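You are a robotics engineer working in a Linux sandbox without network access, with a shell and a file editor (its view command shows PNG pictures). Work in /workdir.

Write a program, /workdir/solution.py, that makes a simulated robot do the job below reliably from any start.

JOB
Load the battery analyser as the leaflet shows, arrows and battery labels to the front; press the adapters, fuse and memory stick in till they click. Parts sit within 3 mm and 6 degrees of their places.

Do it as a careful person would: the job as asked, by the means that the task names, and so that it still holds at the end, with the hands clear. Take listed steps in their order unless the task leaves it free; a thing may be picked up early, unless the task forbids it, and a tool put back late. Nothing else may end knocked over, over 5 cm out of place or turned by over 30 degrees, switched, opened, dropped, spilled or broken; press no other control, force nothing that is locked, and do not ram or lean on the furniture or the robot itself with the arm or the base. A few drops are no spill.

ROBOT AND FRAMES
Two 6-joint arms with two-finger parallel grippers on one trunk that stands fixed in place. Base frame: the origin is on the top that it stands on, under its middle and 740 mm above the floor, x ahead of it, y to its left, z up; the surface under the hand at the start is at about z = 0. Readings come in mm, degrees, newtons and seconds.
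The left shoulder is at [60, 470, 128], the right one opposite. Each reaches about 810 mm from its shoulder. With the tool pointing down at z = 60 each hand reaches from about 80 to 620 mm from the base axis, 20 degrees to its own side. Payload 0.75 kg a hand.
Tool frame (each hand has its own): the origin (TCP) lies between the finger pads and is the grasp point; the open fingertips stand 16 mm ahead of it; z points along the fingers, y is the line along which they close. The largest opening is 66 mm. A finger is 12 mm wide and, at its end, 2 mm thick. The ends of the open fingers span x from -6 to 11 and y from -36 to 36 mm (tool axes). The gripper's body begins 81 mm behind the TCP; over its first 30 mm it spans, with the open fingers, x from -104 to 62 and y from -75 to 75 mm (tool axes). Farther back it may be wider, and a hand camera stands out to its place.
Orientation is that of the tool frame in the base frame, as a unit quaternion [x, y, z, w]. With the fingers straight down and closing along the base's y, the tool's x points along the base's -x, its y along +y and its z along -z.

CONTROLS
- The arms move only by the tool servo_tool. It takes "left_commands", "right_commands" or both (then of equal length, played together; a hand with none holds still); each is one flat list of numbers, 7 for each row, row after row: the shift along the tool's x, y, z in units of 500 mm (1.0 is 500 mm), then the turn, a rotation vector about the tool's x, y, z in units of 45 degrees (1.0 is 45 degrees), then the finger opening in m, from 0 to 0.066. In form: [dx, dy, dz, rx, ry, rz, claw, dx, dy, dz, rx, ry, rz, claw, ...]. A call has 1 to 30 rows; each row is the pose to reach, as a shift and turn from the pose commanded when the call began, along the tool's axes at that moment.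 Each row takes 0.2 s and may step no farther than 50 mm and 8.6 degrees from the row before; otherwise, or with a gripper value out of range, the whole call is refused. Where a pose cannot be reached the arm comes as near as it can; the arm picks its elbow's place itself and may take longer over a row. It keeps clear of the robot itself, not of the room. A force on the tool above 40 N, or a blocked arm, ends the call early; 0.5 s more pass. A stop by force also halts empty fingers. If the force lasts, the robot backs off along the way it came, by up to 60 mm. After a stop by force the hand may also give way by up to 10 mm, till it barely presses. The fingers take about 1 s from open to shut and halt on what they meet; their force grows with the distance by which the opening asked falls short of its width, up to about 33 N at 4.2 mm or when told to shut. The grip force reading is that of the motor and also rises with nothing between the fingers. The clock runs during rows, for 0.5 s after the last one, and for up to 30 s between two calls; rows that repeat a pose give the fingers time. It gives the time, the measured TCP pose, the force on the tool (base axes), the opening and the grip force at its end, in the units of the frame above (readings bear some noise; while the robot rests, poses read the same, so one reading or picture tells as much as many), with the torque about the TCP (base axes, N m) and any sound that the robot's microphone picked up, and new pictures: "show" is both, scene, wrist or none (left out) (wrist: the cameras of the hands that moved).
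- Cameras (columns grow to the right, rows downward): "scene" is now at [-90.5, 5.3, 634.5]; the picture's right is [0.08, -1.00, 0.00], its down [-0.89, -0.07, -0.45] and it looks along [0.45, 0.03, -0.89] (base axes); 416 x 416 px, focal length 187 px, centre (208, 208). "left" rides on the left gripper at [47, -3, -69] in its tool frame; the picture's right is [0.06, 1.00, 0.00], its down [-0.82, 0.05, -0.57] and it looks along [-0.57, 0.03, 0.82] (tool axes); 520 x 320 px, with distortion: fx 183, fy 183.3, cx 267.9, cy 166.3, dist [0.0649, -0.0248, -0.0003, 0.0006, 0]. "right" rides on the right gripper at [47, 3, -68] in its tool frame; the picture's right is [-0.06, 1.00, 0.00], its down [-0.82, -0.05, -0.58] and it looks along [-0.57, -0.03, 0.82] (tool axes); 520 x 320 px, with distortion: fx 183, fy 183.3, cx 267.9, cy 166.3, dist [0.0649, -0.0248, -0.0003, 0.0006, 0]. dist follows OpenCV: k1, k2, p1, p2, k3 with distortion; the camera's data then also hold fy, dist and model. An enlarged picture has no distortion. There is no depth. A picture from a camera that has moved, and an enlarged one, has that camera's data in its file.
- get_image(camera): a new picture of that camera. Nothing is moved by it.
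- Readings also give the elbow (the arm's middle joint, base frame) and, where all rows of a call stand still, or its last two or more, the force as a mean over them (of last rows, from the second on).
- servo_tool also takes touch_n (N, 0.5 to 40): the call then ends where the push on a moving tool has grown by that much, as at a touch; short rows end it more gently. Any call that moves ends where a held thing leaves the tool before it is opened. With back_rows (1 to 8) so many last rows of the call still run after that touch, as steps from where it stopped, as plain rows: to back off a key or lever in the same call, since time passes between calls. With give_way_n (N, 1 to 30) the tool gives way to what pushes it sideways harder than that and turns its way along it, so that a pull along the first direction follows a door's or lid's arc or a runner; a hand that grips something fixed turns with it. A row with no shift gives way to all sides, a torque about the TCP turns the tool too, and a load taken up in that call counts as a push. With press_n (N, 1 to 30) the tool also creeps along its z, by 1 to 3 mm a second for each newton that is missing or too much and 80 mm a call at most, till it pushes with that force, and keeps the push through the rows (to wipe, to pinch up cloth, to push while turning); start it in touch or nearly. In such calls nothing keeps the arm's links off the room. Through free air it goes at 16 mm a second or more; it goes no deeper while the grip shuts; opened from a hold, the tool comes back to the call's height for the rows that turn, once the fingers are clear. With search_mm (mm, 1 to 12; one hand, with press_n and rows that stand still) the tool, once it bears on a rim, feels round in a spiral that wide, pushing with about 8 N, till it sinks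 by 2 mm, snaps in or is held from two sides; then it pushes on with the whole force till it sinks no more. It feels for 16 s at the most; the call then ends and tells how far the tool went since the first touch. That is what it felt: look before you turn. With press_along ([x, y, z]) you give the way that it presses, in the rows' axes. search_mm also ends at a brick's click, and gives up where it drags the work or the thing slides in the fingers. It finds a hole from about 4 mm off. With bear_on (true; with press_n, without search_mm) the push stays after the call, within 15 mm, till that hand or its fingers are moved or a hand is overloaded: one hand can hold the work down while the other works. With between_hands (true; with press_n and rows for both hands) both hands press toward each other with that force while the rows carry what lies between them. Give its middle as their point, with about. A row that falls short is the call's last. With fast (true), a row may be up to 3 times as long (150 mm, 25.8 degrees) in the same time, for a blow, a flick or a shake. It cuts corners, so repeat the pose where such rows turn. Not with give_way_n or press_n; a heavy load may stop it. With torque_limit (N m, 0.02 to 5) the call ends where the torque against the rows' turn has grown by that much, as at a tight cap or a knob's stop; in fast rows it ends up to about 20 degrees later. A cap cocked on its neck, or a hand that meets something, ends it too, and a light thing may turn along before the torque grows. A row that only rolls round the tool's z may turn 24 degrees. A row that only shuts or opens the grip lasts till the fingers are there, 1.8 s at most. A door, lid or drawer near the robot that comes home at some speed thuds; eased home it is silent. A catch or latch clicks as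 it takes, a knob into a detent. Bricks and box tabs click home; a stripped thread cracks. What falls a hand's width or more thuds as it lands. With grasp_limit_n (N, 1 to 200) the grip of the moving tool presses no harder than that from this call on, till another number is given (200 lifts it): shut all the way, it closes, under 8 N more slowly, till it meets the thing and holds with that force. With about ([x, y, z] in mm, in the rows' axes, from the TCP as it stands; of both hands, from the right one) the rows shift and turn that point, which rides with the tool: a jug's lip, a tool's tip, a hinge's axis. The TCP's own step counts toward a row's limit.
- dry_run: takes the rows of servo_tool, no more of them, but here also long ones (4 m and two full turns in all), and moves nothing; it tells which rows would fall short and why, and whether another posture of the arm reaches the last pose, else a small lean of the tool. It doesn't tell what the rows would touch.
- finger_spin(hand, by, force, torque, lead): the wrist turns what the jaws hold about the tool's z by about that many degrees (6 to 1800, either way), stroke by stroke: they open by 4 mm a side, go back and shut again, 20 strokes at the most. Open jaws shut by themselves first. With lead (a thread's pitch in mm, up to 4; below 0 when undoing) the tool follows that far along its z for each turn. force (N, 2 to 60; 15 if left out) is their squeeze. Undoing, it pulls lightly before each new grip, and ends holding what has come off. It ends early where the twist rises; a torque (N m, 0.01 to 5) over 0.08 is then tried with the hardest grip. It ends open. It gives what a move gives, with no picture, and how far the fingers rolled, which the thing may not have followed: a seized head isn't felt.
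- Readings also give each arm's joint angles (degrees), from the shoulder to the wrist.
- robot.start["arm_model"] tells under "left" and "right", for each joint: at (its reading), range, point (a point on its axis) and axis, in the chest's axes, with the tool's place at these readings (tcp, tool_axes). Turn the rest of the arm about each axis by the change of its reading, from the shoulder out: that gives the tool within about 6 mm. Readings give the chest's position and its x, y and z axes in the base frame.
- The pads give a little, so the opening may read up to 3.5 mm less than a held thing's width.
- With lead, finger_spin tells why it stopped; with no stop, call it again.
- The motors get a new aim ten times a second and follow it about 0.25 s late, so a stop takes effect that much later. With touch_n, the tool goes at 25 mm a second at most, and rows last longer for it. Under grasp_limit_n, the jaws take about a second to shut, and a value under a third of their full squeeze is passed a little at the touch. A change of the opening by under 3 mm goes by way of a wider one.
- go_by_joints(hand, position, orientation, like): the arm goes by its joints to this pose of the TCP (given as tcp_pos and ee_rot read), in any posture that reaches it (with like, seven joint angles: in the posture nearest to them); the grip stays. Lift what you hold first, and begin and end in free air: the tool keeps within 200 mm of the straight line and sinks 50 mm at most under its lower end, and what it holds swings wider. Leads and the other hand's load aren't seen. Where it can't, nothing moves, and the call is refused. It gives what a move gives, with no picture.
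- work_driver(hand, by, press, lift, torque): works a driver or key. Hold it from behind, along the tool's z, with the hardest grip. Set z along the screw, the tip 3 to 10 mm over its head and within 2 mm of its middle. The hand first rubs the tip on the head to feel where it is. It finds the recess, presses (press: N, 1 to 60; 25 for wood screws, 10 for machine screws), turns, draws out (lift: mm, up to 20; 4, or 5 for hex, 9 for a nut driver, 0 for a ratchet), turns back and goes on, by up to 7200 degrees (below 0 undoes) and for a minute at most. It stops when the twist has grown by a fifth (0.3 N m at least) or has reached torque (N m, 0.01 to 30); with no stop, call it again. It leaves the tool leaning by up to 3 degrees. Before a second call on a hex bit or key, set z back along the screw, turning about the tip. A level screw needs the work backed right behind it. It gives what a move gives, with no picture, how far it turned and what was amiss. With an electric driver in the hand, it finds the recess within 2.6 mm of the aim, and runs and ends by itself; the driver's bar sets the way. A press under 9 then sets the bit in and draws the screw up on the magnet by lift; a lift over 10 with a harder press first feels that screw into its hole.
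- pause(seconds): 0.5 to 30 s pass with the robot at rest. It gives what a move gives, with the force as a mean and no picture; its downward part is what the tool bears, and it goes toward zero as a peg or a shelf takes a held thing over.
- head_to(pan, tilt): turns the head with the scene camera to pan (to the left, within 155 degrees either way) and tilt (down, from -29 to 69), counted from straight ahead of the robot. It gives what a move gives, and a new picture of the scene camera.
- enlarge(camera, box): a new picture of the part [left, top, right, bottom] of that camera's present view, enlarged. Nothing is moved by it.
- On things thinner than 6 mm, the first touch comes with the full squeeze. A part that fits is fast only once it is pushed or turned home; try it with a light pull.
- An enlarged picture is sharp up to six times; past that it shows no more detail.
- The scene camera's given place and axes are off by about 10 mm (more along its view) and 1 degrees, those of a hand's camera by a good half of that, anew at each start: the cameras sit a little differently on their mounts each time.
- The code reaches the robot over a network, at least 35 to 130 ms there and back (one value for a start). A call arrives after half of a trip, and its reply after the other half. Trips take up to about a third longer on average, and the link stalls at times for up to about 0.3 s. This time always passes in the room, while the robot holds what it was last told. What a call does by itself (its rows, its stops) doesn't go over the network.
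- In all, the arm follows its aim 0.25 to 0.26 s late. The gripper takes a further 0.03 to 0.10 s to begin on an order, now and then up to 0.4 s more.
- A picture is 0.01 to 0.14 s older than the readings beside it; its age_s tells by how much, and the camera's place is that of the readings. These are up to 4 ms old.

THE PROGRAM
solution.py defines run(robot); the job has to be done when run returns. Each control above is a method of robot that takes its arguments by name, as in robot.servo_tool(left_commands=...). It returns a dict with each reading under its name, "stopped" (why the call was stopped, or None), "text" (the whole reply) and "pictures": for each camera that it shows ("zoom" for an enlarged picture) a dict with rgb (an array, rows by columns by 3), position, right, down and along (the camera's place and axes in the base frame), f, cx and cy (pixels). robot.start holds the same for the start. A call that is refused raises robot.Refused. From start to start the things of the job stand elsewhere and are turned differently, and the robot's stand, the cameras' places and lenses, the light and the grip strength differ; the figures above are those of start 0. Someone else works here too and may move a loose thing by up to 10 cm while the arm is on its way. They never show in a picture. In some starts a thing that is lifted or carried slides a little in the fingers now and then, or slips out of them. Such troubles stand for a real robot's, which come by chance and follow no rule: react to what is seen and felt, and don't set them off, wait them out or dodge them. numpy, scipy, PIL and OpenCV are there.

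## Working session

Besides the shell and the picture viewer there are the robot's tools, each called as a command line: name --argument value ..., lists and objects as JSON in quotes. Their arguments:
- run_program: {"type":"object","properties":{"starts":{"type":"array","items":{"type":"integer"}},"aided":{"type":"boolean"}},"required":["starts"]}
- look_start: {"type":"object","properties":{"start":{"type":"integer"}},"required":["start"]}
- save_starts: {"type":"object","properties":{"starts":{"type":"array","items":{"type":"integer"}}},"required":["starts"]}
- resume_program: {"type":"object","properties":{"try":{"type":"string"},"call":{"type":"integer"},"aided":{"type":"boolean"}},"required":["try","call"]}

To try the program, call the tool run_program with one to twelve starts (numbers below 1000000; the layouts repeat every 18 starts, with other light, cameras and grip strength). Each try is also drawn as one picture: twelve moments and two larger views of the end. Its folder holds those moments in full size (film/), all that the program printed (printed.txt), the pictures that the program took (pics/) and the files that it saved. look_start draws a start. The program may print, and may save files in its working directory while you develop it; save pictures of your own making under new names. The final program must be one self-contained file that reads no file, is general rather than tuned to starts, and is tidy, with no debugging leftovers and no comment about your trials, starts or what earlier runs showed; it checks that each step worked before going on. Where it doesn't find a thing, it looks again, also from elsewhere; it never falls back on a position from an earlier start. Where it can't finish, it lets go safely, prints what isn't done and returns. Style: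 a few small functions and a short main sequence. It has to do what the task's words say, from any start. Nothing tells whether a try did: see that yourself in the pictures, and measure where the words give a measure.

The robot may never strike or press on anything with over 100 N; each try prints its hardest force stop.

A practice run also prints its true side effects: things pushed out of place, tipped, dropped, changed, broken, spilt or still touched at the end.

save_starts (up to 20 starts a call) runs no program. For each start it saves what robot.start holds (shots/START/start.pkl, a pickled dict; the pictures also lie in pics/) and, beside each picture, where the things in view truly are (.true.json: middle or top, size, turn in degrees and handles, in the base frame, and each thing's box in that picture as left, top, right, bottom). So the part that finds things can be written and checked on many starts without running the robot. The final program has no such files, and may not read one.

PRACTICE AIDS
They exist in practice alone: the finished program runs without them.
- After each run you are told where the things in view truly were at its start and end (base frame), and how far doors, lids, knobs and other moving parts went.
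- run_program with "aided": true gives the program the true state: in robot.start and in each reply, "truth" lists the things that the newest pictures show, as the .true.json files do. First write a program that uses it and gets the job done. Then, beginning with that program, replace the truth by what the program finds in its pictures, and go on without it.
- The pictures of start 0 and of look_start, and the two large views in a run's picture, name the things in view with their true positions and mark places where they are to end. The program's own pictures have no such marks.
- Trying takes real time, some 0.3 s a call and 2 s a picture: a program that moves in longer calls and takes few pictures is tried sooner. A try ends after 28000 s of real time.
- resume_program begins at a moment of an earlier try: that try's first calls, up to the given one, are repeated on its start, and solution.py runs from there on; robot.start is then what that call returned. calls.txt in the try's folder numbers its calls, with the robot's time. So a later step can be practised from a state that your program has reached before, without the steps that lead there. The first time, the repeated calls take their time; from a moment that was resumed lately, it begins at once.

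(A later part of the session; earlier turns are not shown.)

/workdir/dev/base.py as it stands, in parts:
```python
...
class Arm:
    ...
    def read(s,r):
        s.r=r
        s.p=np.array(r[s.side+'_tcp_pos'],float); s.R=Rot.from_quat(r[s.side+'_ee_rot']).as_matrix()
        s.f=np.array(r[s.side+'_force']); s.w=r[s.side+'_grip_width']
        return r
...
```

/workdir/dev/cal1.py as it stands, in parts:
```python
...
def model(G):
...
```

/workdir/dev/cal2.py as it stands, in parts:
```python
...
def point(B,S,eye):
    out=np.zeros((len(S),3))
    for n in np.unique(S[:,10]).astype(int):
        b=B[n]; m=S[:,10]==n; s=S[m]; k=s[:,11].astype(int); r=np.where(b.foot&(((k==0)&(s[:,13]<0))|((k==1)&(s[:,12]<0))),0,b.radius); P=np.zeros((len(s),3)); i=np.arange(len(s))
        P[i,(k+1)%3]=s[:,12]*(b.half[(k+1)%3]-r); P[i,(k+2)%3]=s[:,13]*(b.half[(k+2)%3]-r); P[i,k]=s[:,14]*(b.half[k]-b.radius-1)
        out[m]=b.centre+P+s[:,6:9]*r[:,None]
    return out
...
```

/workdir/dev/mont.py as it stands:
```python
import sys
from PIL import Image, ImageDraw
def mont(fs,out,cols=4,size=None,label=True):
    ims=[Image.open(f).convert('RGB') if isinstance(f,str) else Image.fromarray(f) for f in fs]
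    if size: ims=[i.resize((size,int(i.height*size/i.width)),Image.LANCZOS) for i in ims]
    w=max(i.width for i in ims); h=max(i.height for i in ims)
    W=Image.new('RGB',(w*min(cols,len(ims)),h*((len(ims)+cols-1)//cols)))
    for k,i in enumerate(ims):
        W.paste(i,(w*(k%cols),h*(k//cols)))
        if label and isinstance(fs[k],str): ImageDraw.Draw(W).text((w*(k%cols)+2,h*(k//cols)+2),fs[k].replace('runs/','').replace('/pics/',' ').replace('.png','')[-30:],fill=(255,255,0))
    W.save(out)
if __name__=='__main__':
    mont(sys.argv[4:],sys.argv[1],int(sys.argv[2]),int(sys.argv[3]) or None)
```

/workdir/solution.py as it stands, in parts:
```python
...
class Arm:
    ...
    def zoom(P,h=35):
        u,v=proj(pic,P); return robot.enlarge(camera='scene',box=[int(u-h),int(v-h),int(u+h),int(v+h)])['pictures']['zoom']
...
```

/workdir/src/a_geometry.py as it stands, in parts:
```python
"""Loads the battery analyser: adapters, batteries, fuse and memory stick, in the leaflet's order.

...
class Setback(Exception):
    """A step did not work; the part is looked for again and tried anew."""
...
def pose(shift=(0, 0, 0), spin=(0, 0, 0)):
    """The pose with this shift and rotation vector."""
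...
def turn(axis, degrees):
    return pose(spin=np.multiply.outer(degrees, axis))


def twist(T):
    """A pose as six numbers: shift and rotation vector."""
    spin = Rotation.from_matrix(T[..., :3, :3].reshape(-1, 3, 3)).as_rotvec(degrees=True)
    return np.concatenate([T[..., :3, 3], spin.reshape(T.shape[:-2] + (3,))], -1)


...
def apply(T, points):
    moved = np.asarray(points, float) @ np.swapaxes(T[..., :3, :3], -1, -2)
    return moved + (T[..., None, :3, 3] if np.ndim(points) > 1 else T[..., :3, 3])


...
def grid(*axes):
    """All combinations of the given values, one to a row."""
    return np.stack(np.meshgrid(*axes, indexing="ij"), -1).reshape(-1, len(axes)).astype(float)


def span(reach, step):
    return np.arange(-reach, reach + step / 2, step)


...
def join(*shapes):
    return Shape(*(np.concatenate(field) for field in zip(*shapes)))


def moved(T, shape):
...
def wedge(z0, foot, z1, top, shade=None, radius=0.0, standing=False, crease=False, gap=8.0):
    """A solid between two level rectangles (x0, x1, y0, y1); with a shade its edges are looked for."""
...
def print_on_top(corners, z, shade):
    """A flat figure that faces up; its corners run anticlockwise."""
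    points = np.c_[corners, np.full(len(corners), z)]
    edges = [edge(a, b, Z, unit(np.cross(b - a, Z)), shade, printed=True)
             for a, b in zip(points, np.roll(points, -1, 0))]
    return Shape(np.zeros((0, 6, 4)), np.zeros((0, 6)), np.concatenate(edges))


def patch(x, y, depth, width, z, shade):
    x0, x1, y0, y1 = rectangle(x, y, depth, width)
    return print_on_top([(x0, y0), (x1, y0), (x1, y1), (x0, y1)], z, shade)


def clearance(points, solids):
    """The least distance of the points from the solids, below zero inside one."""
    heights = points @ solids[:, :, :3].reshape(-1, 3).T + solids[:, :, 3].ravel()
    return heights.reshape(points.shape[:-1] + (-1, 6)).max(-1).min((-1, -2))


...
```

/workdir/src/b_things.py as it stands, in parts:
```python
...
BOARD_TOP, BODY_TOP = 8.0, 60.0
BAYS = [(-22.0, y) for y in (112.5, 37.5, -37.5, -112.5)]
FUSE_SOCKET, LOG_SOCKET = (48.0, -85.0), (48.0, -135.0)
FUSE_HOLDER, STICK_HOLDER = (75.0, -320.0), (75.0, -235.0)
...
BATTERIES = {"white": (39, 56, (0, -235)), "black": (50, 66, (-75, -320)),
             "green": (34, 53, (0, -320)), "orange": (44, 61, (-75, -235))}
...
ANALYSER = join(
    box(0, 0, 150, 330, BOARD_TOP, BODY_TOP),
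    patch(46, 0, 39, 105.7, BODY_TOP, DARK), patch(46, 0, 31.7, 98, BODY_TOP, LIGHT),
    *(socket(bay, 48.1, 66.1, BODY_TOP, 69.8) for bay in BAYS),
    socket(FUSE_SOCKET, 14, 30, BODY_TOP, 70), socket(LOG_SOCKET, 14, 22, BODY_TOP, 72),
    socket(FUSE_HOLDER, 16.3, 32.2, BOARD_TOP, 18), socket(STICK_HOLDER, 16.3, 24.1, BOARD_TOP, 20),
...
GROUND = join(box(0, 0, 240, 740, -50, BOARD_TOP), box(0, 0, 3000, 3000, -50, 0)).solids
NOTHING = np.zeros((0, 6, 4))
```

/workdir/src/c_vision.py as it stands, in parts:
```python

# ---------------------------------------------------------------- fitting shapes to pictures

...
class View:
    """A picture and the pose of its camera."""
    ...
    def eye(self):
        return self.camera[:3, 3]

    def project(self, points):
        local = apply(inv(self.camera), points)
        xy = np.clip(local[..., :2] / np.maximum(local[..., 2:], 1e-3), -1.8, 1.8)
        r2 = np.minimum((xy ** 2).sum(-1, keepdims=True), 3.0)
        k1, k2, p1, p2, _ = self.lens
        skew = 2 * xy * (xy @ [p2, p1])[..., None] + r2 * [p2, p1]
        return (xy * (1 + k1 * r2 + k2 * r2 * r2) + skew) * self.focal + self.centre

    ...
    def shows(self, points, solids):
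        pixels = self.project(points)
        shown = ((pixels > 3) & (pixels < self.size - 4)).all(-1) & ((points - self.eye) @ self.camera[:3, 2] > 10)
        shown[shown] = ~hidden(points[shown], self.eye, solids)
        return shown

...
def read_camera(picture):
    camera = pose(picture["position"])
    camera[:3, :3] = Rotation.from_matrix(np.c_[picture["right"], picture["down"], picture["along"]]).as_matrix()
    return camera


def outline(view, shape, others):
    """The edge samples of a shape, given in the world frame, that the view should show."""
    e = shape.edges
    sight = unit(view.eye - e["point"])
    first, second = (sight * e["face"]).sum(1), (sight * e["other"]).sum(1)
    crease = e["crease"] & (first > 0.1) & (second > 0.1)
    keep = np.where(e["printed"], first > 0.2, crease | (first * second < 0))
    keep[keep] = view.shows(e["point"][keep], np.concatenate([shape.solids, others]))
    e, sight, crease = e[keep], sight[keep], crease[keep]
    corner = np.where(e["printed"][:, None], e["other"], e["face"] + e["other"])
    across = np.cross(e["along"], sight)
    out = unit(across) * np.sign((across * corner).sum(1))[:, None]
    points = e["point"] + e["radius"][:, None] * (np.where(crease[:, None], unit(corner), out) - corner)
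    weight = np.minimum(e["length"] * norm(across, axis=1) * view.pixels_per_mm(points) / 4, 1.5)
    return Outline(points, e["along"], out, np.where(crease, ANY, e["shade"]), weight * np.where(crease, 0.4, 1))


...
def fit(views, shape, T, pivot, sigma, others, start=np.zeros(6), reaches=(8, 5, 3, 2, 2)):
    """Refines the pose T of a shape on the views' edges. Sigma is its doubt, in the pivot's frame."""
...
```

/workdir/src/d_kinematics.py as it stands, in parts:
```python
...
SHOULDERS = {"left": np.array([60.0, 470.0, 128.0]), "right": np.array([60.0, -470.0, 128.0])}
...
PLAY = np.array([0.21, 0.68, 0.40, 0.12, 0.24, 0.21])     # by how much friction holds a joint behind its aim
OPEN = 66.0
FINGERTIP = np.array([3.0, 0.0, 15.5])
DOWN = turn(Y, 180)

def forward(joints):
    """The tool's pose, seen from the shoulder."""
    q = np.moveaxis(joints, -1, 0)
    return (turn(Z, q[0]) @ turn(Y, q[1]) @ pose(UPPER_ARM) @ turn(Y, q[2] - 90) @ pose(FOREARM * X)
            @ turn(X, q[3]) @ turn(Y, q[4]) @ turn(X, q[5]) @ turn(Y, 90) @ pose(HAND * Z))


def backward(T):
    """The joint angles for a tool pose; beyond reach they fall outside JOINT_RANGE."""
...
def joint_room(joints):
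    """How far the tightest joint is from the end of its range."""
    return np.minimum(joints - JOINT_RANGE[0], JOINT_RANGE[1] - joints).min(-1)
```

View /workdir/view/a.png

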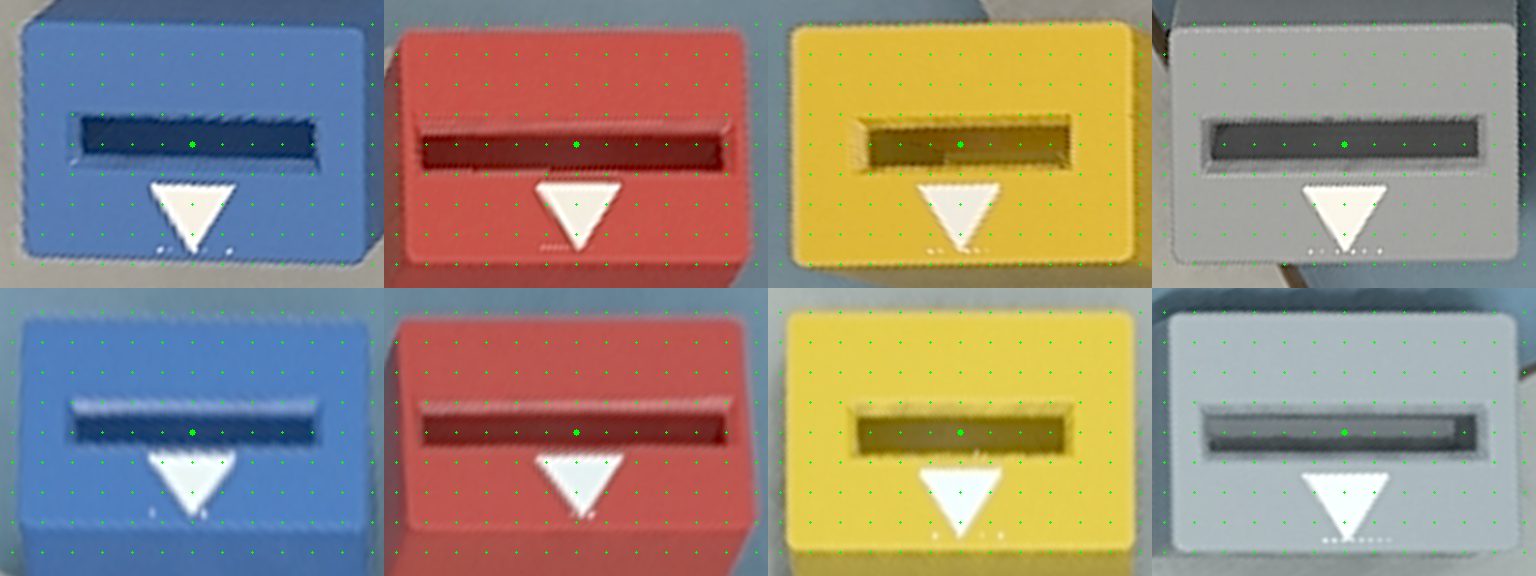

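```bash
cd /workdir; cat > /tmp/a.py <<'E'
exec(open('/workdir/dev/lib.py').read())
from PIL import Image
ims=[]
for s in (0,4,14,17,13,3,8,16):
    fs=sorted(glob.glob(f'runs/004_start{s}/pics/*zoom.png'))
    im=np.array(Image.open(fs[-1]).convert('RGB')).astype(float)
    m=(im[...,0]>im[...,1]*1.4)&(im[...,2]>im[...,1]*1.1)&(im[...,0]>im[...,2]*1.15)
    v,u=np.median(np.argwhere(m),0).astype(int) if m.any() else (208,208)
    ims.append(cv2.resize(np.pad(im,((60,60),(60,60),(0,0)))[v+10:v+110,u+10:u+110].astype('uint8'),None,fx=4,fy=4,interpolation=cv2.INTER_CUBIC))
mont(ims,'view/a.png',4)
E
python3 /tmp/a.py; python3 dev/mont.py view/b.png 3 0 runs/004_start0/pics/00[567]_zoom.png
```

```text
(no output)
```

View /workdir/view/a.png

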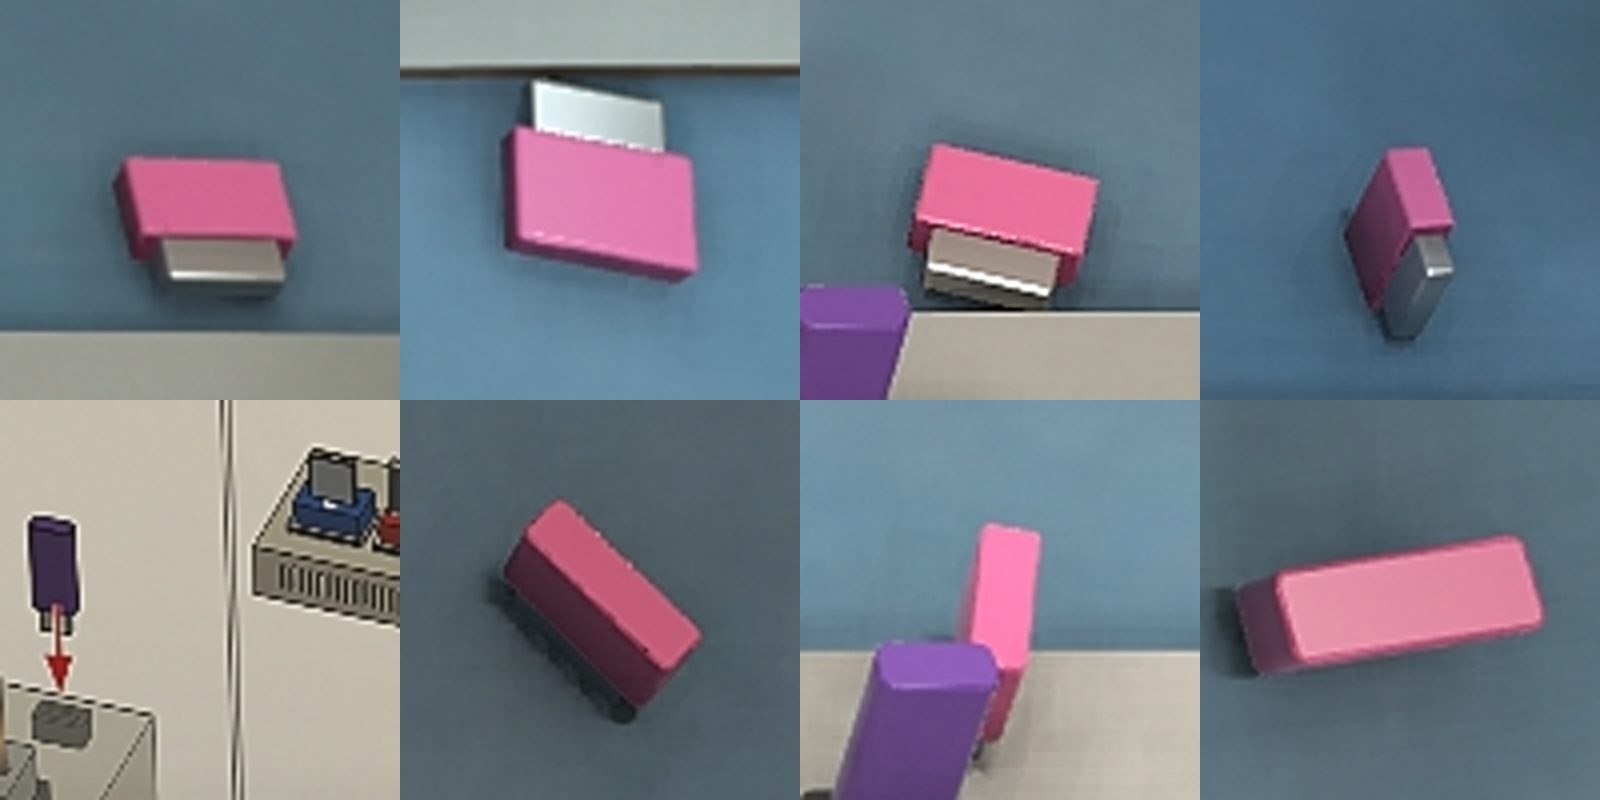

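```bash
cd /workdir; python3 - <<'E'
import re
p='src/c_vision.py'; s=open(p).read()
s=s.replace('''    keep[keep] = view.shows(e["point"][keep], np.concatenate([shape.solids, others]))
''','''    probes = e["point"] + 1.5 * e["face"] * e["printed"][:, None]
    keep[keep] = view.shows(probes[keep], np.concatenate([shape.solids, others]))
''')
open(p,'w').write(s)
E
cat >> src/b_things.py <<'E'
LEAFLET = wedge(0, (0, 193, -210, 210), 265, (94, 99, -210, 210), ANY)
BAY_FLOOR, SLOT_FLOOR = 60.5, 70.5

# pose: where the part is to stand; mouth: the height at which its foot enters; clicks: whether it latches
Seat = namedtuple("Seat", "pose mouth clicks")


class Part:
    """A loose thing. Its frame lies in the middle of its foot and is the world's when the part is in place."""

    def __init__(self, name, colour, size, shape, goal, holder=None, reversible=False):
        self.name, self.colour, self.size, self.shape = name, np.array(colour, float), np.array(size, float), shape
        self.goal, self.holder, self.reversible = goal, holder, reversible
        self.middle = pose(Z * size[2] / 2)
        self.pose = None
        self.done = False


def seat(place, floor, mouth, clicks=False):
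    return Seat(pose((*place, floor)), mouth, clicks)


def body(depth, width, z0, z1, radius):
    return box(0, 0, depth, width, z0, z1, ANY, radius, crease=True, gap=5.0)


def adapter(name, colour, bay, kind):
    arrow = print_on_top([(-6.5, -7.2), (-6.5, 7.2), (-18.3, 0)], 28, LIGHT)
    shape = join(body(40, 58, 0, 28, 1.0), patch(0, 0, 6.6, BATTERIES[kind][0] + 0.6, 26.6, DARK), arrow, arrow)
    return Part(name + " adapter", colour, (40, 58, 28), shape, seat(BAYS[bay - 1], BAY_FLOOR, 69.8, True))


def battery(kind, colour, bay):
    width, height, holder = BATTERIES[kind]
    return Part(kind + " battery", colour, (6, width, height), body(6, width, 0, height, 0.6),
                seat(BAYS[bay - 1], SLOT_FLOOR, BAY_FLOOR + 28), seat(holder, BOARD_TOP, 25))


def leaflet_steps():
    """The parts, in the order in which the leaflet puts them in."""
    fuse = join(body(9, 29, 10, 28, 0.8), box(0, 0, 5.5, 20.5, 0, 10, ANY, 1.0, gap=5.0))
    stick = join(body(9, 18, 12, 52, 1.5), box(0, 0, 4.5, 12, 0, 12, ANY, 0.5, gap=5.0))
    return [adapter("blue", (45, 90, 170), 1, "white"), adapter("red", (170, 40, 35), 2, "black"),
            adapter("yellow", (210, 165, 35), 3, "green"), adapter("grey", (120, 124, 126), 4, "orange"),
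            battery("white", (215, 215, 210), 1), battery("black", (35, 35, 38), 2),
            battery("green", (45, 125, 70), 3), battery("orange", (195, 100, 35), 4),
            Part("blade fuse", (215, 95, 150), (9, 29, 28), fuse, seat(FUSE_SOCKET, BODY_TOP, 70, True),
                 seat(FUSE_HOLDER, BOARD_TOP, 18), reversible=True),
            Part("memory stick", (100, 55, 150), (9, 18, 52), stick, seat(LOG_SOCKET, BODY_TOP, 72, True),
                 seat(STICK_HOLDER, BOARD_TOP, 20))]
E
python3 - <<'E'
p='/workdir/src/d_kinematics.py'; s=open(p).read()
s=s.replace('FINGERTIP = np.array([3.0, 0.0, 15.5])\n','PINCH = pose((3.5, 0, 12))     # where the fingers press, in the tool frame\n')
s+='''

FINGER = join(wedge(-19.5, (-13.8, 16, 3.5, 17.6), 16, (-1, 9, 0, 1.55), DARK, gap=5.0),
              wedge(-45, (-30, 26, 5, 27), -19.5, (-15, 17, 2.8, 18.4)),
              wedge(-73, (-24, 20, 4, 28), -45, (-30, 26, 4, 28)))
PALM = join(box(-2, 0, 44, 150, -97, -73), box(-13, 0, 50, 44, -200, -73, gap=12.0),
            box(-86, 0, 48, 48, -137, -96), box(41, 0, 42, 18, -86, -68))


def fingers(opening):
    finger = moved(pose(Y * opening / 2), FINGER)
    return join(finger, moved(np.diag([1.0, -1, 1, 1]), finger))


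def gripper_points(opening):
    """Points round the gripper, the farther out the less exactly that piece's place is known."""
    skin = join(fingers(opening), PALM).skin
    return skin[:, :3] + skin[:, 3:] * np.minimum(0.5 + 0.06 * (16 - skin[:, 2:3]), 6)
'''
open(p,'w').write(s)
E
cat > src/e_arm.py <<'E'


# ---------------------------------------------------------------- moving an arm

class Arm:
    """One arm, with a model of how its true pose differs from its readings."""

    def __init__(self, robot, side, base):
        self.robot, self.side = robot, side
        self.guess = np.r_[base + SHOULDERS[side], np.zeros(6)]
        self.model = self.guess       # the shoulder's place and the joints' offsets
        self.trim = np.zeros(6)       # what the last picture added to these offsets
        self.fixes = []
        self.lag = np.zeros(6)        # the joints' aims less their readings
        self.opening = OPEN
        self.held, self.grip = None, None     # the part in the fingers and its pose in the tool frame
        self.read(robot.start)
        self.mount = inv(pose(SHOULDERS[side]) @ forward(self.joints)) @ read_camera(robot.start["pictures"][side])

    def read(self, reply):
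        spin = Rotation.from_quat(reply[self.side + "_ee_rot"]).as_rotvec(degrees=True)
        self.joints = backward(pose(reply[self.side + "_tcp_pos"] - SHOULDERS[self.side], spin))
        self.width = reply[self.side + "_grip_width"]

    def tool_at(self, joints):
        return pose(self.model[:3]) @ forward(joints + self.model[3:] + self.trim)

    @property
    def tool(self):
        return self.tool_at(self.joints)

    def solve(self, tool):
        return backward(pose(-self.model[:3]) @ tool) - self.model[3:] - self.trim

    def learn(self, tool, info):
        """Takes in a measured pose of the tool."""
        doubt = inv(info + 1e-4 * np.eye(6)) + np.diag([1, 1, 1, 0.2, 0.2, 0.2])
        self.fixes.append((self.joints, tool, np.linalg.cholesky(inv(doubt)).T))
        joints, tools, weights = map(np.array, zip(*self.fixes))

        def misfit(model):
            errors = twist(inv(pose(model[:3]) @ forward(joints + model[3:])) @ tools)
            return np.r_[(weights @ errors[..., None]).ravel(), (model - self.guess) / [12, 12, 2, 1, 1, 1, 4, 4, 4]]

        self.model = least_squares(misfit, self.model, loss="soft_l1").x
        self.trim = self.trim + self.solve(tool) - self.joints

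    def picture(self):
        return View(self.robot.get_image(camera=self.side)["pictures"][self.side], self.tool @ self.mount)

    def play(self, path, **options):
        """Sends joint angles as one call's rows, each aimed ahead by the play of the joints that move."""
        start, lag, aims = self.joints, self.lag, []
        for step, joints in zip(np.diff([start, *path], axis=0), path):
            lag = np.where(np.abs(step) > 0.015, np.sign(step) * PLAY, lag)
            aims.append(joints + lag)
        rows = twist(inv(forward(start + self.lag)) @ forward(np.array(aims))) / [500, 500, 500, 45, 45, 45]
        rows = np.c_[rows, np.full(len(rows), self.opening / 1000)]
        reply = self.robot.servo_tool(**{self.side + "_commands": rows.ravel().tolist()}, **options)
        self.read(reply)
        if not reply["stopped"]:
            lag = np.clip(aims[-1] - self.joints, -1.1 * PLAY, 1.1 * PLAY)
        self.lag = lag
        return reply

    def follow(self, path):
        """Goes along joint angles through free air."""
        for first in range(0, len(path), 24):
            piece = list(path[first:first + 24])
            reply = self.play(piece + piece[-1:])
            if reply["stopped"]:
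                raise Setback(f"the {self.side} arm was stopped: {reply['stopped']}")

    def line(self, target, step):
        """The joint angles along a straight way to a tool pose."""
        start = self.tool
        way = twist(inv(start) @ target)
        count = int(max(norm(way[:3]) / step, norm(way[3:]) / 5)) + 1
        shares = np.arange(1, count + 1)[:, None] / count
        path = self.solve(start @ pose(shares * way[:3], shares * way[3:]))
        if joint_room(path).min() < -4:
            raise Setback(f"the {self.side} arm cannot reach")
        return path

    def go(self, target, step=12.0, within=np.inf):
        """Goes straight to a tool pose, and corrects till the readings are near enough to it."""
        for _ in range(4):
            self.follow(self.line(target, step))
            if distance(self.tool, target) < within:
                break

    def set_fingers(self, opening):
        self.opening = opening
        return self.play([self.joints] * 3)


def distance(a, b, lever=30.0):
    """How far two poses are apart, with their angle counted at a lever."""
    error = twist(inv(a) @ b)
    return np.hypot(norm(error[..., :3], axis=-1), lever * np.radians(norm(error[..., 3:], axis=-1)))
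E
cat > src/f_bench.py <<'E'


# ---------------------------------------------------------------- the bench and what is seen on it

class Bench:
    """The robot's arms and head, and where everything is believed to be."""

    def __init__(self, robot):
        self.robot = robot
        self.parts = leaflet_steps()
        self.world = pose()       # from the base frame, as the scene camera has it, to the world frame
        self.furniture = NOTHING
        self.arms = [Arm(robot, side, np.zeros(3)) for side in SHOULDERS]
        self.overview = None

    def things(self, but=None):
        """The solids of the parts that stand somewhere."""
        held = [arm.held for arm in self.arms]
        return np.concatenate([NOTHING] + [part.shape.solids @ inv(part.pose) for part in self.parts
                                           if part.pose is not None and part is not but and part not in held])

    def obstacles(self, but=None):
        return np.concatenate([ANALYSER.solids, GROUND, self.furniture, self.things(but)])

    def screens(self, but=None):
        """All that may hide something from a camera, save the analyser."""
        solids = [self.things(but)]
        for arm in self.arms:
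            solids.append(np.concatenate([fingers(arm.width).solids, PALM.solids[:3]]) @ inv(arm.tool))
            if arm.held not in (None, but):
                solids.append(arm.held.shape.solids @ inv(arm.tool @ arm.grip))
        return np.concatenate(solids)

    def zoom(self, point, half=35):
        """An enlarged picture of the scene camera round a point."""
        corner = np.clip(self.overview.project(point) - half, 0, self.overview.size - 2 * half).astype(int)
        reply = self.robot.enlarge(camera="scene", box=np.r_[corner, corner + 2 * half].tolist())
        return View(reply["pictures"]["zoom"], self.overview.camera)

    def look(self, arm):
        """A picture of a hand's camera; where it shows the analyser, the arm's model is set right by it."""
        view, tool, screens = arm.picture(), arm.tool, self.screens()
        known = len(arm.fixes) >= 3
        sigma = np.array([4, 4, 4, 1.5, 1.5, 1.5] if known else [25, 25, 25, 6, 6, 6])
        swings = np.pad(grid(*[span(3 if known else 12, 0.75)] * 2), ((0, 0), (3, 1)))
        found = search([view], ANALYSER, pose(), view.camera, sigma, screens, swings, 2.0)
        if found.quality > 0.45:
            found = fit([view], ANALYSER, found.pose, tool, sigma, screens, reaches=(2,))
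            view.camera = inv(found.pose) @ view.camera
            arm.learn(inv(found.pose) @ tool, found.info - np.diag(1 / sigma ** 2))
        return view


def park(bench, arm):
    travel(bench, arm, arm.solve(pose(arm.guess[:3] + [270, -np.sign(SHOULDERS[arm.side][1]) * 50, 150]) @ DOWN))


def find_analyser(bench):
    """Places the scene camera, and roughly the arms, in the world frame."""
    picture = bench.robot.head_to(pan=0, tilt=55)["pictures"]["scene"]
    bench.overview = View(picture, read_camera(picture))
    middle, sigma = pose((300, 0, 0)), np.array([150, 150, 15, 1.5, 1.5, 4])
    shifts = np.pad(grid(span(170, 5), span(150, 5)), ((0, 0), (0, 4)))
    view = bench.zoom(middle[:3, 3], 100)
    found = search([view], ANALYSER, middle, middle, sigma, NOTHING, shifts, 2.0)
    views = [bench.zoom(apply(found.pose, (0, y, 40)), 50) for y in (40, -220)]
    found = fit(views, ANALYSER, found.pose, found.pose, sigma, NOTHING)
    if found.quality < 0.5:
        raise Setback("the analyser is not found")
    base = -found.pose[:3, 3] * [1, 1, 0]
    bench.overview.camera = inv(found.pose) @ bench.overview.camera
    for arm in bench.arms:
        arm.model = arm.guess = arm.guess + np.r_[base, np.zeros(6)]
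    stand = pose((160, 0, 0))
    shifts = np.pad(grid(span(60, 4), span(80, 4)), ((0, 0), (0, 4)))
    leaflet = search([bench.overview], LEAFLET, stand, stand, [40, 50, 0.1, 0.1, 0.1, 5], ANALYSER.solids, shifts, 1.2)
    posts = [box(*base[:2], 50, 50, 0, 700), box(*base[:2], 100, 100, 0, 30)]
    posts += [box(*arm.guess[:2] - [50, 0], 320, 220, 0, 140) for arm in bench.arms]
    bench.furniture = join(moved(leaflet.pose, LEAFLET), *posts).solids


def find_camera_mount(arm):
    """Measures where a hand's camera sits, from the fingers in its picture."""
    views = [arm.picture()]
    reply = arm.robot.enlarge(camera=arm.side, box=[150, 70, 390, 218])
    views.append(View(reply["pictures"]["zoom"], arm.mount))
    views[0].camera = arm.mount
    shape, sigma = fingers(arm.width), np.array([8, 8, 8, 0.6, 0.6, 0.6])
    shifts = np.pad(grid(span(15, 1.5), span(15, 1.5), span(12, 3)), ((0, 0), (0, 3)))
    found = search(views[:1], shape, pose(), PINCH, sigma, NOTHING, shifts, 2.0)
    found = fit(views, shape, pose(), PINCH, sigma, NOTHING, twist(inv(PINCH) @ found.pose @ PINCH))
    if found.quality < 0.4:
        raise Setback(f"the {arm.side} fingers are not made out")
    arm.mount = inv(found.pose) @ arm.mount


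def calibrate(bench, arm):
    """Looks at the analyser from a few poses, to learn how the arm is off."""
    side = np.sign(SHOULDERS[arm.side][1])
    for y, z, lean, roll in ((170, 210, 0, 0), (110, 180, 15, 70), (170, 180, 10, -70), (100, 200, 30, -90)):
        tool = pose((-40, side * y, z)) @ turn(X, -side * lean) @ turn(Z, side * roll) @ DOWN
        if joint_room(arm.solve(tool)) > 0:
            travel(bench, arm, arm.solve(tool))
            bench.look(arm)
    if len(arm.fixes) < 2:
        raise Setback(f"the {arm.side} camera does not make out the analyser")
    park(bench, arm)
E
cat > src/h_plan.py <<'E'


# ---------------------------------------------------------------- planning

BACK_OFF = pose(-45 * Z)      # from a grasp to where the hand waits, in the tool frame
Move = namedtuple("Move", "arm grasp width seat")


def carried_points(arm):
    points = gripper_points(arm.width)[::2]
    return points if arm.held is None else np.vstack([points, apply(arm.grip, arm.held.shape.skin[::3, :3])])


def travel(bench, arm, joints):
    """Goes by the joints, in the lowest arc that keeps well clear of everything."""
    start, points, obstacles = arm.joints, carried_points(arm), bench.obstacles()
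    shares = np.linspace(0, 1, 61)[:, None]
    best = None
    for arc in (0, 3, 6, 10, 15, 22, 30):
        dense = start + (joints - start) * (3 - 2 * shares) * shares ** 2
        dense[:, 1] -= arc * np.sin(np.pi * shares[:, 0]) ** 0.8
        tools = arm.tool_at(dense)
        way = np.r_[0, np.cumsum(distance(tools[:-1], tools[1:], 240))]
        marks = np.linspace(0, way[-1], int(way[-1] / 24) + 2)
        path = np.stack([np.interp(marks, way, angles) for angles in dense.T], 1)
        gaps = np.array([clearance(apply(tool, points), obstacles) for tool in arm.tool_at(path)])
        wanted = np.minimum(25, np.minimum(gaps[0] + 0.2 * marks, gaps[-1] + 0.2 * (way[-1] - marks)))
        lack = (wanted - gaps).max()
        if best is None or lack < best[0]:
            best = lack, gaps[1:-1].min(initial=np.inf), path
        if lack < 3:
            break
    if best[1] < 0:
        raise Setback(f"the {arm.side} arm finds no free way")
    arm.follow(best[2][1:])
    if way[-1] > 100:
        arm.trim = np.zeros(6)


def grasps(part):
    """Tool poses in the part's frame, the widths they close on and how good they are (low is good)."""
    rows = grid((0, 1), span(180, 5)[1:], (0, 180), (0, 3.5, 6))
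    wide, lean, flip, inset = rows.T
    height = np.where(np.abs(lean) <= 135, part.size[2] - min(10, 0.29 * part.size[2] + 1.5), part.size[2] / 2 + 4)
    leaning = pose(np.outer(height, Z), np.where(wide[:, None], Y, X) * lean[:, None])
    tools = leaning @ turn(Z, flip + 90 * (1 - wide)) @ DOWN @ pose(np.outer(-inset, Z)) @ inv(PINCH)
    return tools, part.size[wide.astype(int)], wide + inset / 3


def jaw_gap(width):
    return min(width + 14, OPEN)


def reach_costs(arm, tools):
    """How awkward it is to take or leave a part with the tool at these poses."""
    costs = np.full(len(tools), np.inf)
    lean = np.degrees(np.arccos(np.clip(-tools[:, 2, 2], -1, 1)))
    fair = lean < 62
    room = np.min([joint_room(arm.solve(T)) for T in (tools[fair], tools[fair] @ BACK_OFF, pose(40 * Z) @ tools[fair])], 0)
    costs[fair] = np.where(room > 0, (lean[fair] / 30) ** 2 + 3 * np.exp(-np.abs(room) / 8), np.inf)
    return costs


def room_for(tool, points, obstacles):
    """The clearance of the open gripper at a grasp and on its way there."""
    return min(clearance(apply(tool @ pose(-back * Z), points), obstacles) for back in (0, 15, 30, 45))


def first_move(bench, part, seats, tolls):
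    """The first pick and place of the cheapest way from where the part is, by way of the seats, to a goal."""
    tools, widths, flaws = grasps(part)
    points = {width: gripper_points(jaw_gap(width)) for width in set(widths)}
    obstacles = bench.obstacles(but=part)
    places = [part.pose] + [each.pose for each in seats]
    costs = np.array([np.concatenate([reach_costs(arm, T @ tools) + flaws / 2 for arm in bench.arms]) for T in places])
    tolls, checked = np.r_[np.inf, tolls], set()
    while True:
        rest = [np.where(tolls == 0, 0, np.inf)]
        for _ in range(3):
            onward = (costs + rest[-1][:, None]).min(0)
            rest.append(np.minimum(rest[-1], (costs + onward).min(1) + tolls))
        here, steps = 0, []
        while not steps or tolls[here] > 0:
            totals = costs[here] + costs + rest.pop()[:, None]
            there, choice = np.unravel_index(totals.argmin(), totals.shape)
            if np.isinf(totals[there, choice]):
                return None
            steps += [(here, choice), (there, choice)]
            here = there
        fresh = [step for step in steps if step not in checked]
        if not fresh:
            (there, choice), count = steps[1], len(tools)
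            return Move(bench.arms[choice // count], tools[choice % count], widths[choice % count], seats[there - 1])
        place, choice = fresh[0]
        g = choice % len(tools)
        gap = room_for(places[place] @ tools[g], points[widths[g]], obstacles)
        for same in (g, g + len(tools)):
            costs[place, same] += np.inf if gap < 0 else 0.5 * np.exp(-gap / 2)
            checked.add((place, same))


def plan(bench, part):
    goals = [part.goal] + [part.goal._replace(pose=part.goal.pose @ turn(Z, 180))] * part.reversible
    move = first_move(bench, part, goals, [0] * len(goals))
    if move is None:
        raise Setback("no grasp leads to its place")
    return move
E
cat > src/i_handling.py <<'E'


# ---------------------------------------------------------------- picking and placing

def look_at(bench, arm, part):
    """Refines a standing part's pose in the hand camera's picture."""
    view, pivot = bench.look(arm), pose((part.pose @ part.middle)[:3, 3])
    shifts = np.insert(grid(span(12, 1.5), span(12, 1.5), span(8, 4)), [2, 2, 2], 0, axis=1)
    screens = np.concatenate([ANALYSER.solids, bench.screens(but=part)])
    found = search([view], part.shape, part.pose, pivot, np.array([6, 6, 2, 3, 3, 6]), screens, shifts, 1.5)
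    if found.quality < 0.4:
        raise Setback("it is not where it was seen")
    part.pose = found.pose


def pick(bench, part, move):
    arm = move.arm
    arm.opening = OPEN
    travel(bench, arm, arm.solve(part.pose @ move.grasp @ BACK_OFF))
    look_at(bench, arm, part)
    arm.opening = jaw_gap(move.width)
    arm.go(part.pose @ move.grasp @ pose(-22 * Z), within=1.0)
    look_at(bench, arm, part)
    arm.go(part.pose @ move.grasp, step=6.0, within=1.0)
    arm.set_fingers(0.0)
    if not move.width - 5 < arm.width < move.width + 2:
        raise Setback("the fingers did not close on it")
    arm.held, arm.grip = part, inv(move.grasp)
    arm.go(pose(40 * Z) @ arm.tool, step=8.0)


def look_in_hand(bench, arm):
    """Measures how the part sits in the fingers."""
    part, view = arm.held, bench.look(arm)
    tool = arm.tool
    views = [view, bench.zoom((tool @ arm.grip @ part.middle)[:3, 3])]
    slides = np.insert(grid(span(9, 1.5), span(12, 1.5), span(16, 4)), [1, 2, 3], 0, axis=1)
    screens = np.concatenate([ANALYSER.solids, bench.screens(but=part)])
    sigma = np.array([4, 0.7, 4, 1.5, 8, 1.5])
    found = search(views, part.shape, tool @ arm.grip, tool @ PINCH, sigma, screens, slides, 1.5)
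    if found.quality < 0.35:
        raise Setback("it is not made out in the fingers")
    arm.grip = inv(tool) @ found.pose


def line_up(bench, arm, seat):
    """Brings the part's foot just over the mouth of its seat."""
    def above(gap):
        return pose(Z * (seat.mouth - seat.pose[2, 3] + gap)) @ seat.pose

    travel(bench, arm, arm.solve(above(25) @ inv(arm.grip)))
    look_in_hand(bench, arm)
    for _ in range(4):
        arm.go(above(5) @ inv(arm.grip), step=6.0, within=0.6)
        look_in_hand(bench, arm)
        if distance(arm.tool @ arm.grip, above(5)) < 0.9:
            break


def place(bench, part, move):
    arm, seat = move.arm, move.seat
    line_up(bench, arm, seat)
    arm.play(arm.line(pose(-3 * Z) @ seat.pose @ inv(arm.grip), 2.0), touch_n=10)
    arm.play([arm.joints] * 10, press_n=20 if seat.clicks else 5, press_along=(-arm.tool[2, :3]).tolist())
    arm.set_fingers(jaw_gap(move.width))
    part.pose, arm.held = arm.tool @ arm.grip, None
    arm.go(arm.tool @ BACK_OFF)
E
cat > dev/dbg.py <<'E'


# ================= debugging wrappers (never part of the final program)
import pickle, time, traceback
np.set_printoptions(precision=2, suppress=True, linewidth=200)
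LOG = []
class Spy:
    def __init__(s, robot): s.r = robot; s.start = robot.start; s.Refused = robot.Refused; s.n = 0; s.truth = {}; s.last = None; s.note(robot.start)
    def note(s, reply):
        s.fresh = {t['name']: t for t in reply.get('truth') or []}; s.truth.update(s.fresh)
    def __getattr__(s, name):
        def call(**kw):
            s.n += 1
            try: reply = getattr(s.r, name)(**kw)
            except s.r.Refused as e:
                print('REFUSED', s.n, name, e); raise
            s.note(reply); s.last = reply
            LOG.append((name, kw, reply))
            if name == 'servo_tool':
                side = 'left' if 'left_commands' in kw else 'right'
                extra = [l for l in reply['text'].split('\n') if not l.startswith(('time_s', 'left', 'right', 'chest', 'head', 'truth'))]
                opts = {k: v for k, v in kw.items() if 'commands' not in k and k != 'press_along'}
                if opts or extra or reply['stopped']:
                    print(f'   #{s.n}', side, opts, 'F', reply[side + '_force'], 'w', reply[side + '_grip_width'], reply['stopped'], extra)
            return reply
        return call
def true_pose(spy, name):
    t = spy.truth[name]; a = spy.truth['battery analyser']['centre']
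    return pose(np.array(t['centre']) - [a[0], a[1], 0], Z * (t['yaw'] + 90))
def tell(spy, part, T):
    s = f'{twist(T @ part.middle)}'
    if part.name in spy.fresh: s += f" true {twist(true_pose(spy, part.name))[[0, 1, 2, 5]]} tilt {spy.truth[part.name]['tilt']}"
    return s
QUAL = []
_search = search
def search(views, shape, T, pivot, sigma, others, twists, blur):
    f = _search(views, shape, T, pivot, sigma, others, twists, blur); QUAL.append(round(f.quality, 2))
    FITS.append((SPY.n, [(v.n, v.camera.copy()) for v in views], shape, T, f.pose, f.quality, others, pivot, sigma))
    return f
FITS = []
_vinit = View.__init__
def _vi(self, picture, camera): _vinit(self, picture, camera); self.n = SPY.n
View.__init__ = _vi
def wrap(name, after, before=None):
    inner = globals()[name]
    def outer(*a, **k):
        if before: before(*a)
        QUAL.clear(); out = inner(*a, **k); after(out, *a); return out
    globals()[name] = outer
wrap('look_at', lambda o, b, arm, part, *r: print(f' #{SPY.n} look_at', QUAL, tell(SPY, part, part.pose)))
wrap('look_in_hand', lambda o, b, arm, *r: print(f' #{SPY.n} in_hand', QUAL, tell(SPY, arm.held, arm.tool @ arm.grip)))
wrap('plan', lambda m, b, part: print(f'#{SPY.n} PLAN', part.name, m.arm.side, 'w', m.width, 'tool z', (part.pose @ m.grasp)[:3, 2], 'x', (part.pose @ m.grasp)[:3, 0], '->', twist(m.seat.pose), 'z', (m.seat.pose @ m.grasp)[:3, 2], 'q', m.arm.solve(m.seat.pose @ m.grasp).round()))
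wrap('calibrate', lambda o, b, arm: print(f'#{SPY.n} calibrate', arm.side, QUAL, arm.model, twist(arm.mount)))
wrap('find_camera_mount', lambda o, arm: print(f'#{SPY.n} mount', QUAL))
wrap('find_analyser', lambda o, b: print(f'#{SPY.n} analyser', QUAL, b.arms[0].guess[:3] - SHOULDERS['left']))
_go = Arm.go
def _g(self, target, step=12.0, within=np.inf):
    n = SPY.n; _go(self, target, step, within)
    if within < 9: print(f'   #{SPY.n} go', SPY.n - n, twist(pose(-target[:3, 3]) @ self.tool @ inv(target) @ pose(target[:3, 3])))
Arm.go = _g
_play = Arm.play
PLAYS = []
def _p(self, path, **o):
    a = (self.side, self.joints.copy(), self.lag.copy(), np.array(path), o); r = _play(self, path, **o); PLAYS.append((SPY.n, *a, self.joints.copy(), r['stopped']))
    if o and self.held: print('      part at', twist(self.tool @ self.grip))
    return r
Arm.play = _p
def dump():
    pickle.dump(dict(log=LOG, fits=[(n, v, tuple(s), *r) for n, v, s, *r in FITS], plays=PLAYS), open('data.pkl', 'wb'))
E
cat > dev/run_exp1.py <<'E'
def run(robot):
    global SPY
    SPY = robot = Spy(robot)
    try:
        bench = Bench(robot)
        bench.furniture = box(300, 0, 600, 800, 0, 150).solids
        for arm in bench.arms: park(bench, arm); find_camera_mount(arm)
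        find_analyser(bench)
        for part in bench.parts: part.pose = true_pose(robot, part.name) @ inv(part.middle)
        for arm in bench.arms: calibrate(bench, arm)
        last = None
        for part in bench.parts:
            try:
                move = plan(bench, part)
                if last not in (None, move.arm): park(bench, last)
                last = move.arm
                pick(bench, part, move); place(bench, part, move)
                bench.look(last); print(' END', tell(robot, part, part.pose))
            except Setback as e:
                print('SETBACK', part.name, e)
                if last: last.set_fingers(OPEN); last.held = None; last.go(pose(40 * Z) @ last.tool)
        park(bench, last)
    except Exception: traceback.print_exc(file=__import__('sys').stdout)
    dump(); print('\n' * 30)
E
cat src/[a-y]_*.py dev/dbg.py dev/run_exp1.py > solution.py; python3 -c "exec(open('solution.py').read())" && wc -l solution.py
```

```text
924 solution.py
```

run_program --starts '[10]' --aided true

```text
start 10: the program ran to its end; ended at 460 s after 360 calls; force stops 0; side effects: none; picture: runs/008_start10/film.png
truly, at the start (base frame, mm): white battery middle [317.0, -234.0, 36.0], turned -90.0 degrees; black battery middle [242.0, -319.0, 41.0], turned -90.0 degrees; green battery middle [317.0, -319.0, 35.0], turned -90.0 degrees; orange battery middle [242.0, -234.0, 39.0], turned -90.0 degrees; blue adapter middle [355.0, 245.0, 22.0], turned 165.0 degrees; red adapter middle [432.0, 324.0, 22.0], turned -29.0 degrees; yellow adapter middle [345.0, 369.0, 22.0], turned -121.0 degrees; grey adapter middle [167.0, 241.0, 18.0], turned 151.0 degrees; memory stick middle [392.0, -234.0, 34.0], turned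 -90.0 degrees; blade fuse middle [284.0, -392.0, 14.0], turned 144.0 degrees; battery analyser middle [317.0, 1.0, 40.0], turned -90.0 degrees; analyser board middle [317.0, 1.0, 12.0], turned -90.0 degrees; analyser leaflet middle [576.0, -23.0, 133.0], turned -92.0 degrees
truly, at the end (base frame, mm): white battery middle [296.0, 113.0, 100.0], turned -90.0 degrees; black battery middle [295.0, 38.0, 105.0], turned -90.0 degrees; green battery middle [295.0, -36.0, 98.0], turned -90.0 degrees; orange battery middle [295.0, -111.0, 102.0], turned -90.0 degrees; blue adapter middle [295.0, 113.0, 74.0], turned -90.0 degrees; red adapter middle [295.0, 38.0, 74.0], turned -90.0 degrees; yellow adapter middle [295.0, -37.0, 74.0], turned -90.0 degrees; grey adapter middle [295.0, -112.0, 74.0], turned -90.0 degrees; memory stick middle [366.0, -134.0, 86.0], turned -90.0 degrees; blade fuse middle [365.0, -84.0, 74.0], turned 89.0 degrees
06  -84.67   89.88   -0.43    0.55 -179.82] true [ 49. -84.  90. 179.] tilt 1
   #331 go 4 [-1.39  0.25 -0.81 -0.13  0.14  0.02]
 #333 in_hand [np.float64(0.82), np.float64(0.74)] [ 46.62 -84.59  87.99  -0.35   0.15 179.95] true [ 47. -84.  88. 179.] tilt 1
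   #334 right {'touch_n': 10} F [3.8, 5.0, 1.8] w 7.8 stopped in row 5 (right hand): the force on the tool changed by as much as was asked; the commanded pose now lies on the row's line, as far along as the tool got ["stopped in row 5 (right hand): the force on the tool changed by as much as was asked; the commanded pose now lies on the row's line, as far along as the tool got"]
      part at [ 47.6  -85.73  68.28   0.17   0.39 179.95]
   #335 right {'press_n': 20} F [-2.6, -4.3, 23.1] w 7.8 None ['heard: snap']
      part at [ 47.7  -85.78  59.6   -0.77  -0.97 179.95]
 END [ 52.58 -85.29  66.33  -1.43  -1.33 179.63] true [ 48. -85.  74. 179.] tilt 0
#338 PLAN memory stick right w 9.0 tool z [ 0.  0. -1.] x [-0. -1. -0.] -> [  48. -135.   60.    0.    0.    0.] z [ 0.  0. -1.] q [ 47.  22.  81.   1.  79. -40.]
 #340 look_at [np.float64(0.79), np.float64(0.81)] [  74.79 -235.     33.91   -0.25    0.47   -1.03] true [  75. -235.   34.    0.] tilt 0
   #341 go 1 [-0.28  0.81  0.32  0.06  0.    0.03]
 #342 look_at [np.float64(0.76), np.float64(0.8)] [  74.87 -235.13   33.66   -0.14    0.97   -0.52] true [  75. -235.   34.    0.] tilt 0
   #343 go 1 [-0.75  0.06 -0.19  0.35  0.25  0.  ]
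 #348 in_hand [np.float64(0.85), np.float64(0.5)] [  47.07 -135.5   121.64    0.4    -0.31   -0.26] true [  48. -135.  122.    0.] tilt 1
   #352 go 4 [ 0.18  0.07 -0.46 -0.08  0.02 -0.39]
 #354 in_hand [np.float64(0.82), np.float64(0.56)] [  47.78 -135.26  103.04   -0.88   -0.23   -0.31] true [  49. -135.  103.    0.] tilt 1
   #355 right {'touch_n': 10} F [0.8, 0.6, -1.5] w 8.0 stopped in row 7 (right hand): the force on the tool changed by as much as was asked; the commanded pose now lies on the row's line, as far along as the tool got ["stopped in row 7 (right hand): the force on the tool changed by as much as was asked; the commanded pose now lies on the row's line, as far along as the tool got"]
      part at [  48.2  -135.21   69.72   -0.48   -0.16   -0.3 ]
   #356 right {'press_n': 20} F [-2.9, -2.9, 22.1] w 8.0 None ['heard: snap']
      part at [  48.82 -134.86   59.27    0.32   -0.98   -0.26]
 END [  47.9  -135.6    72.04   -0.23   -0.23   -0.24] true [  49. -135.   86.    0.] tilt 1
```

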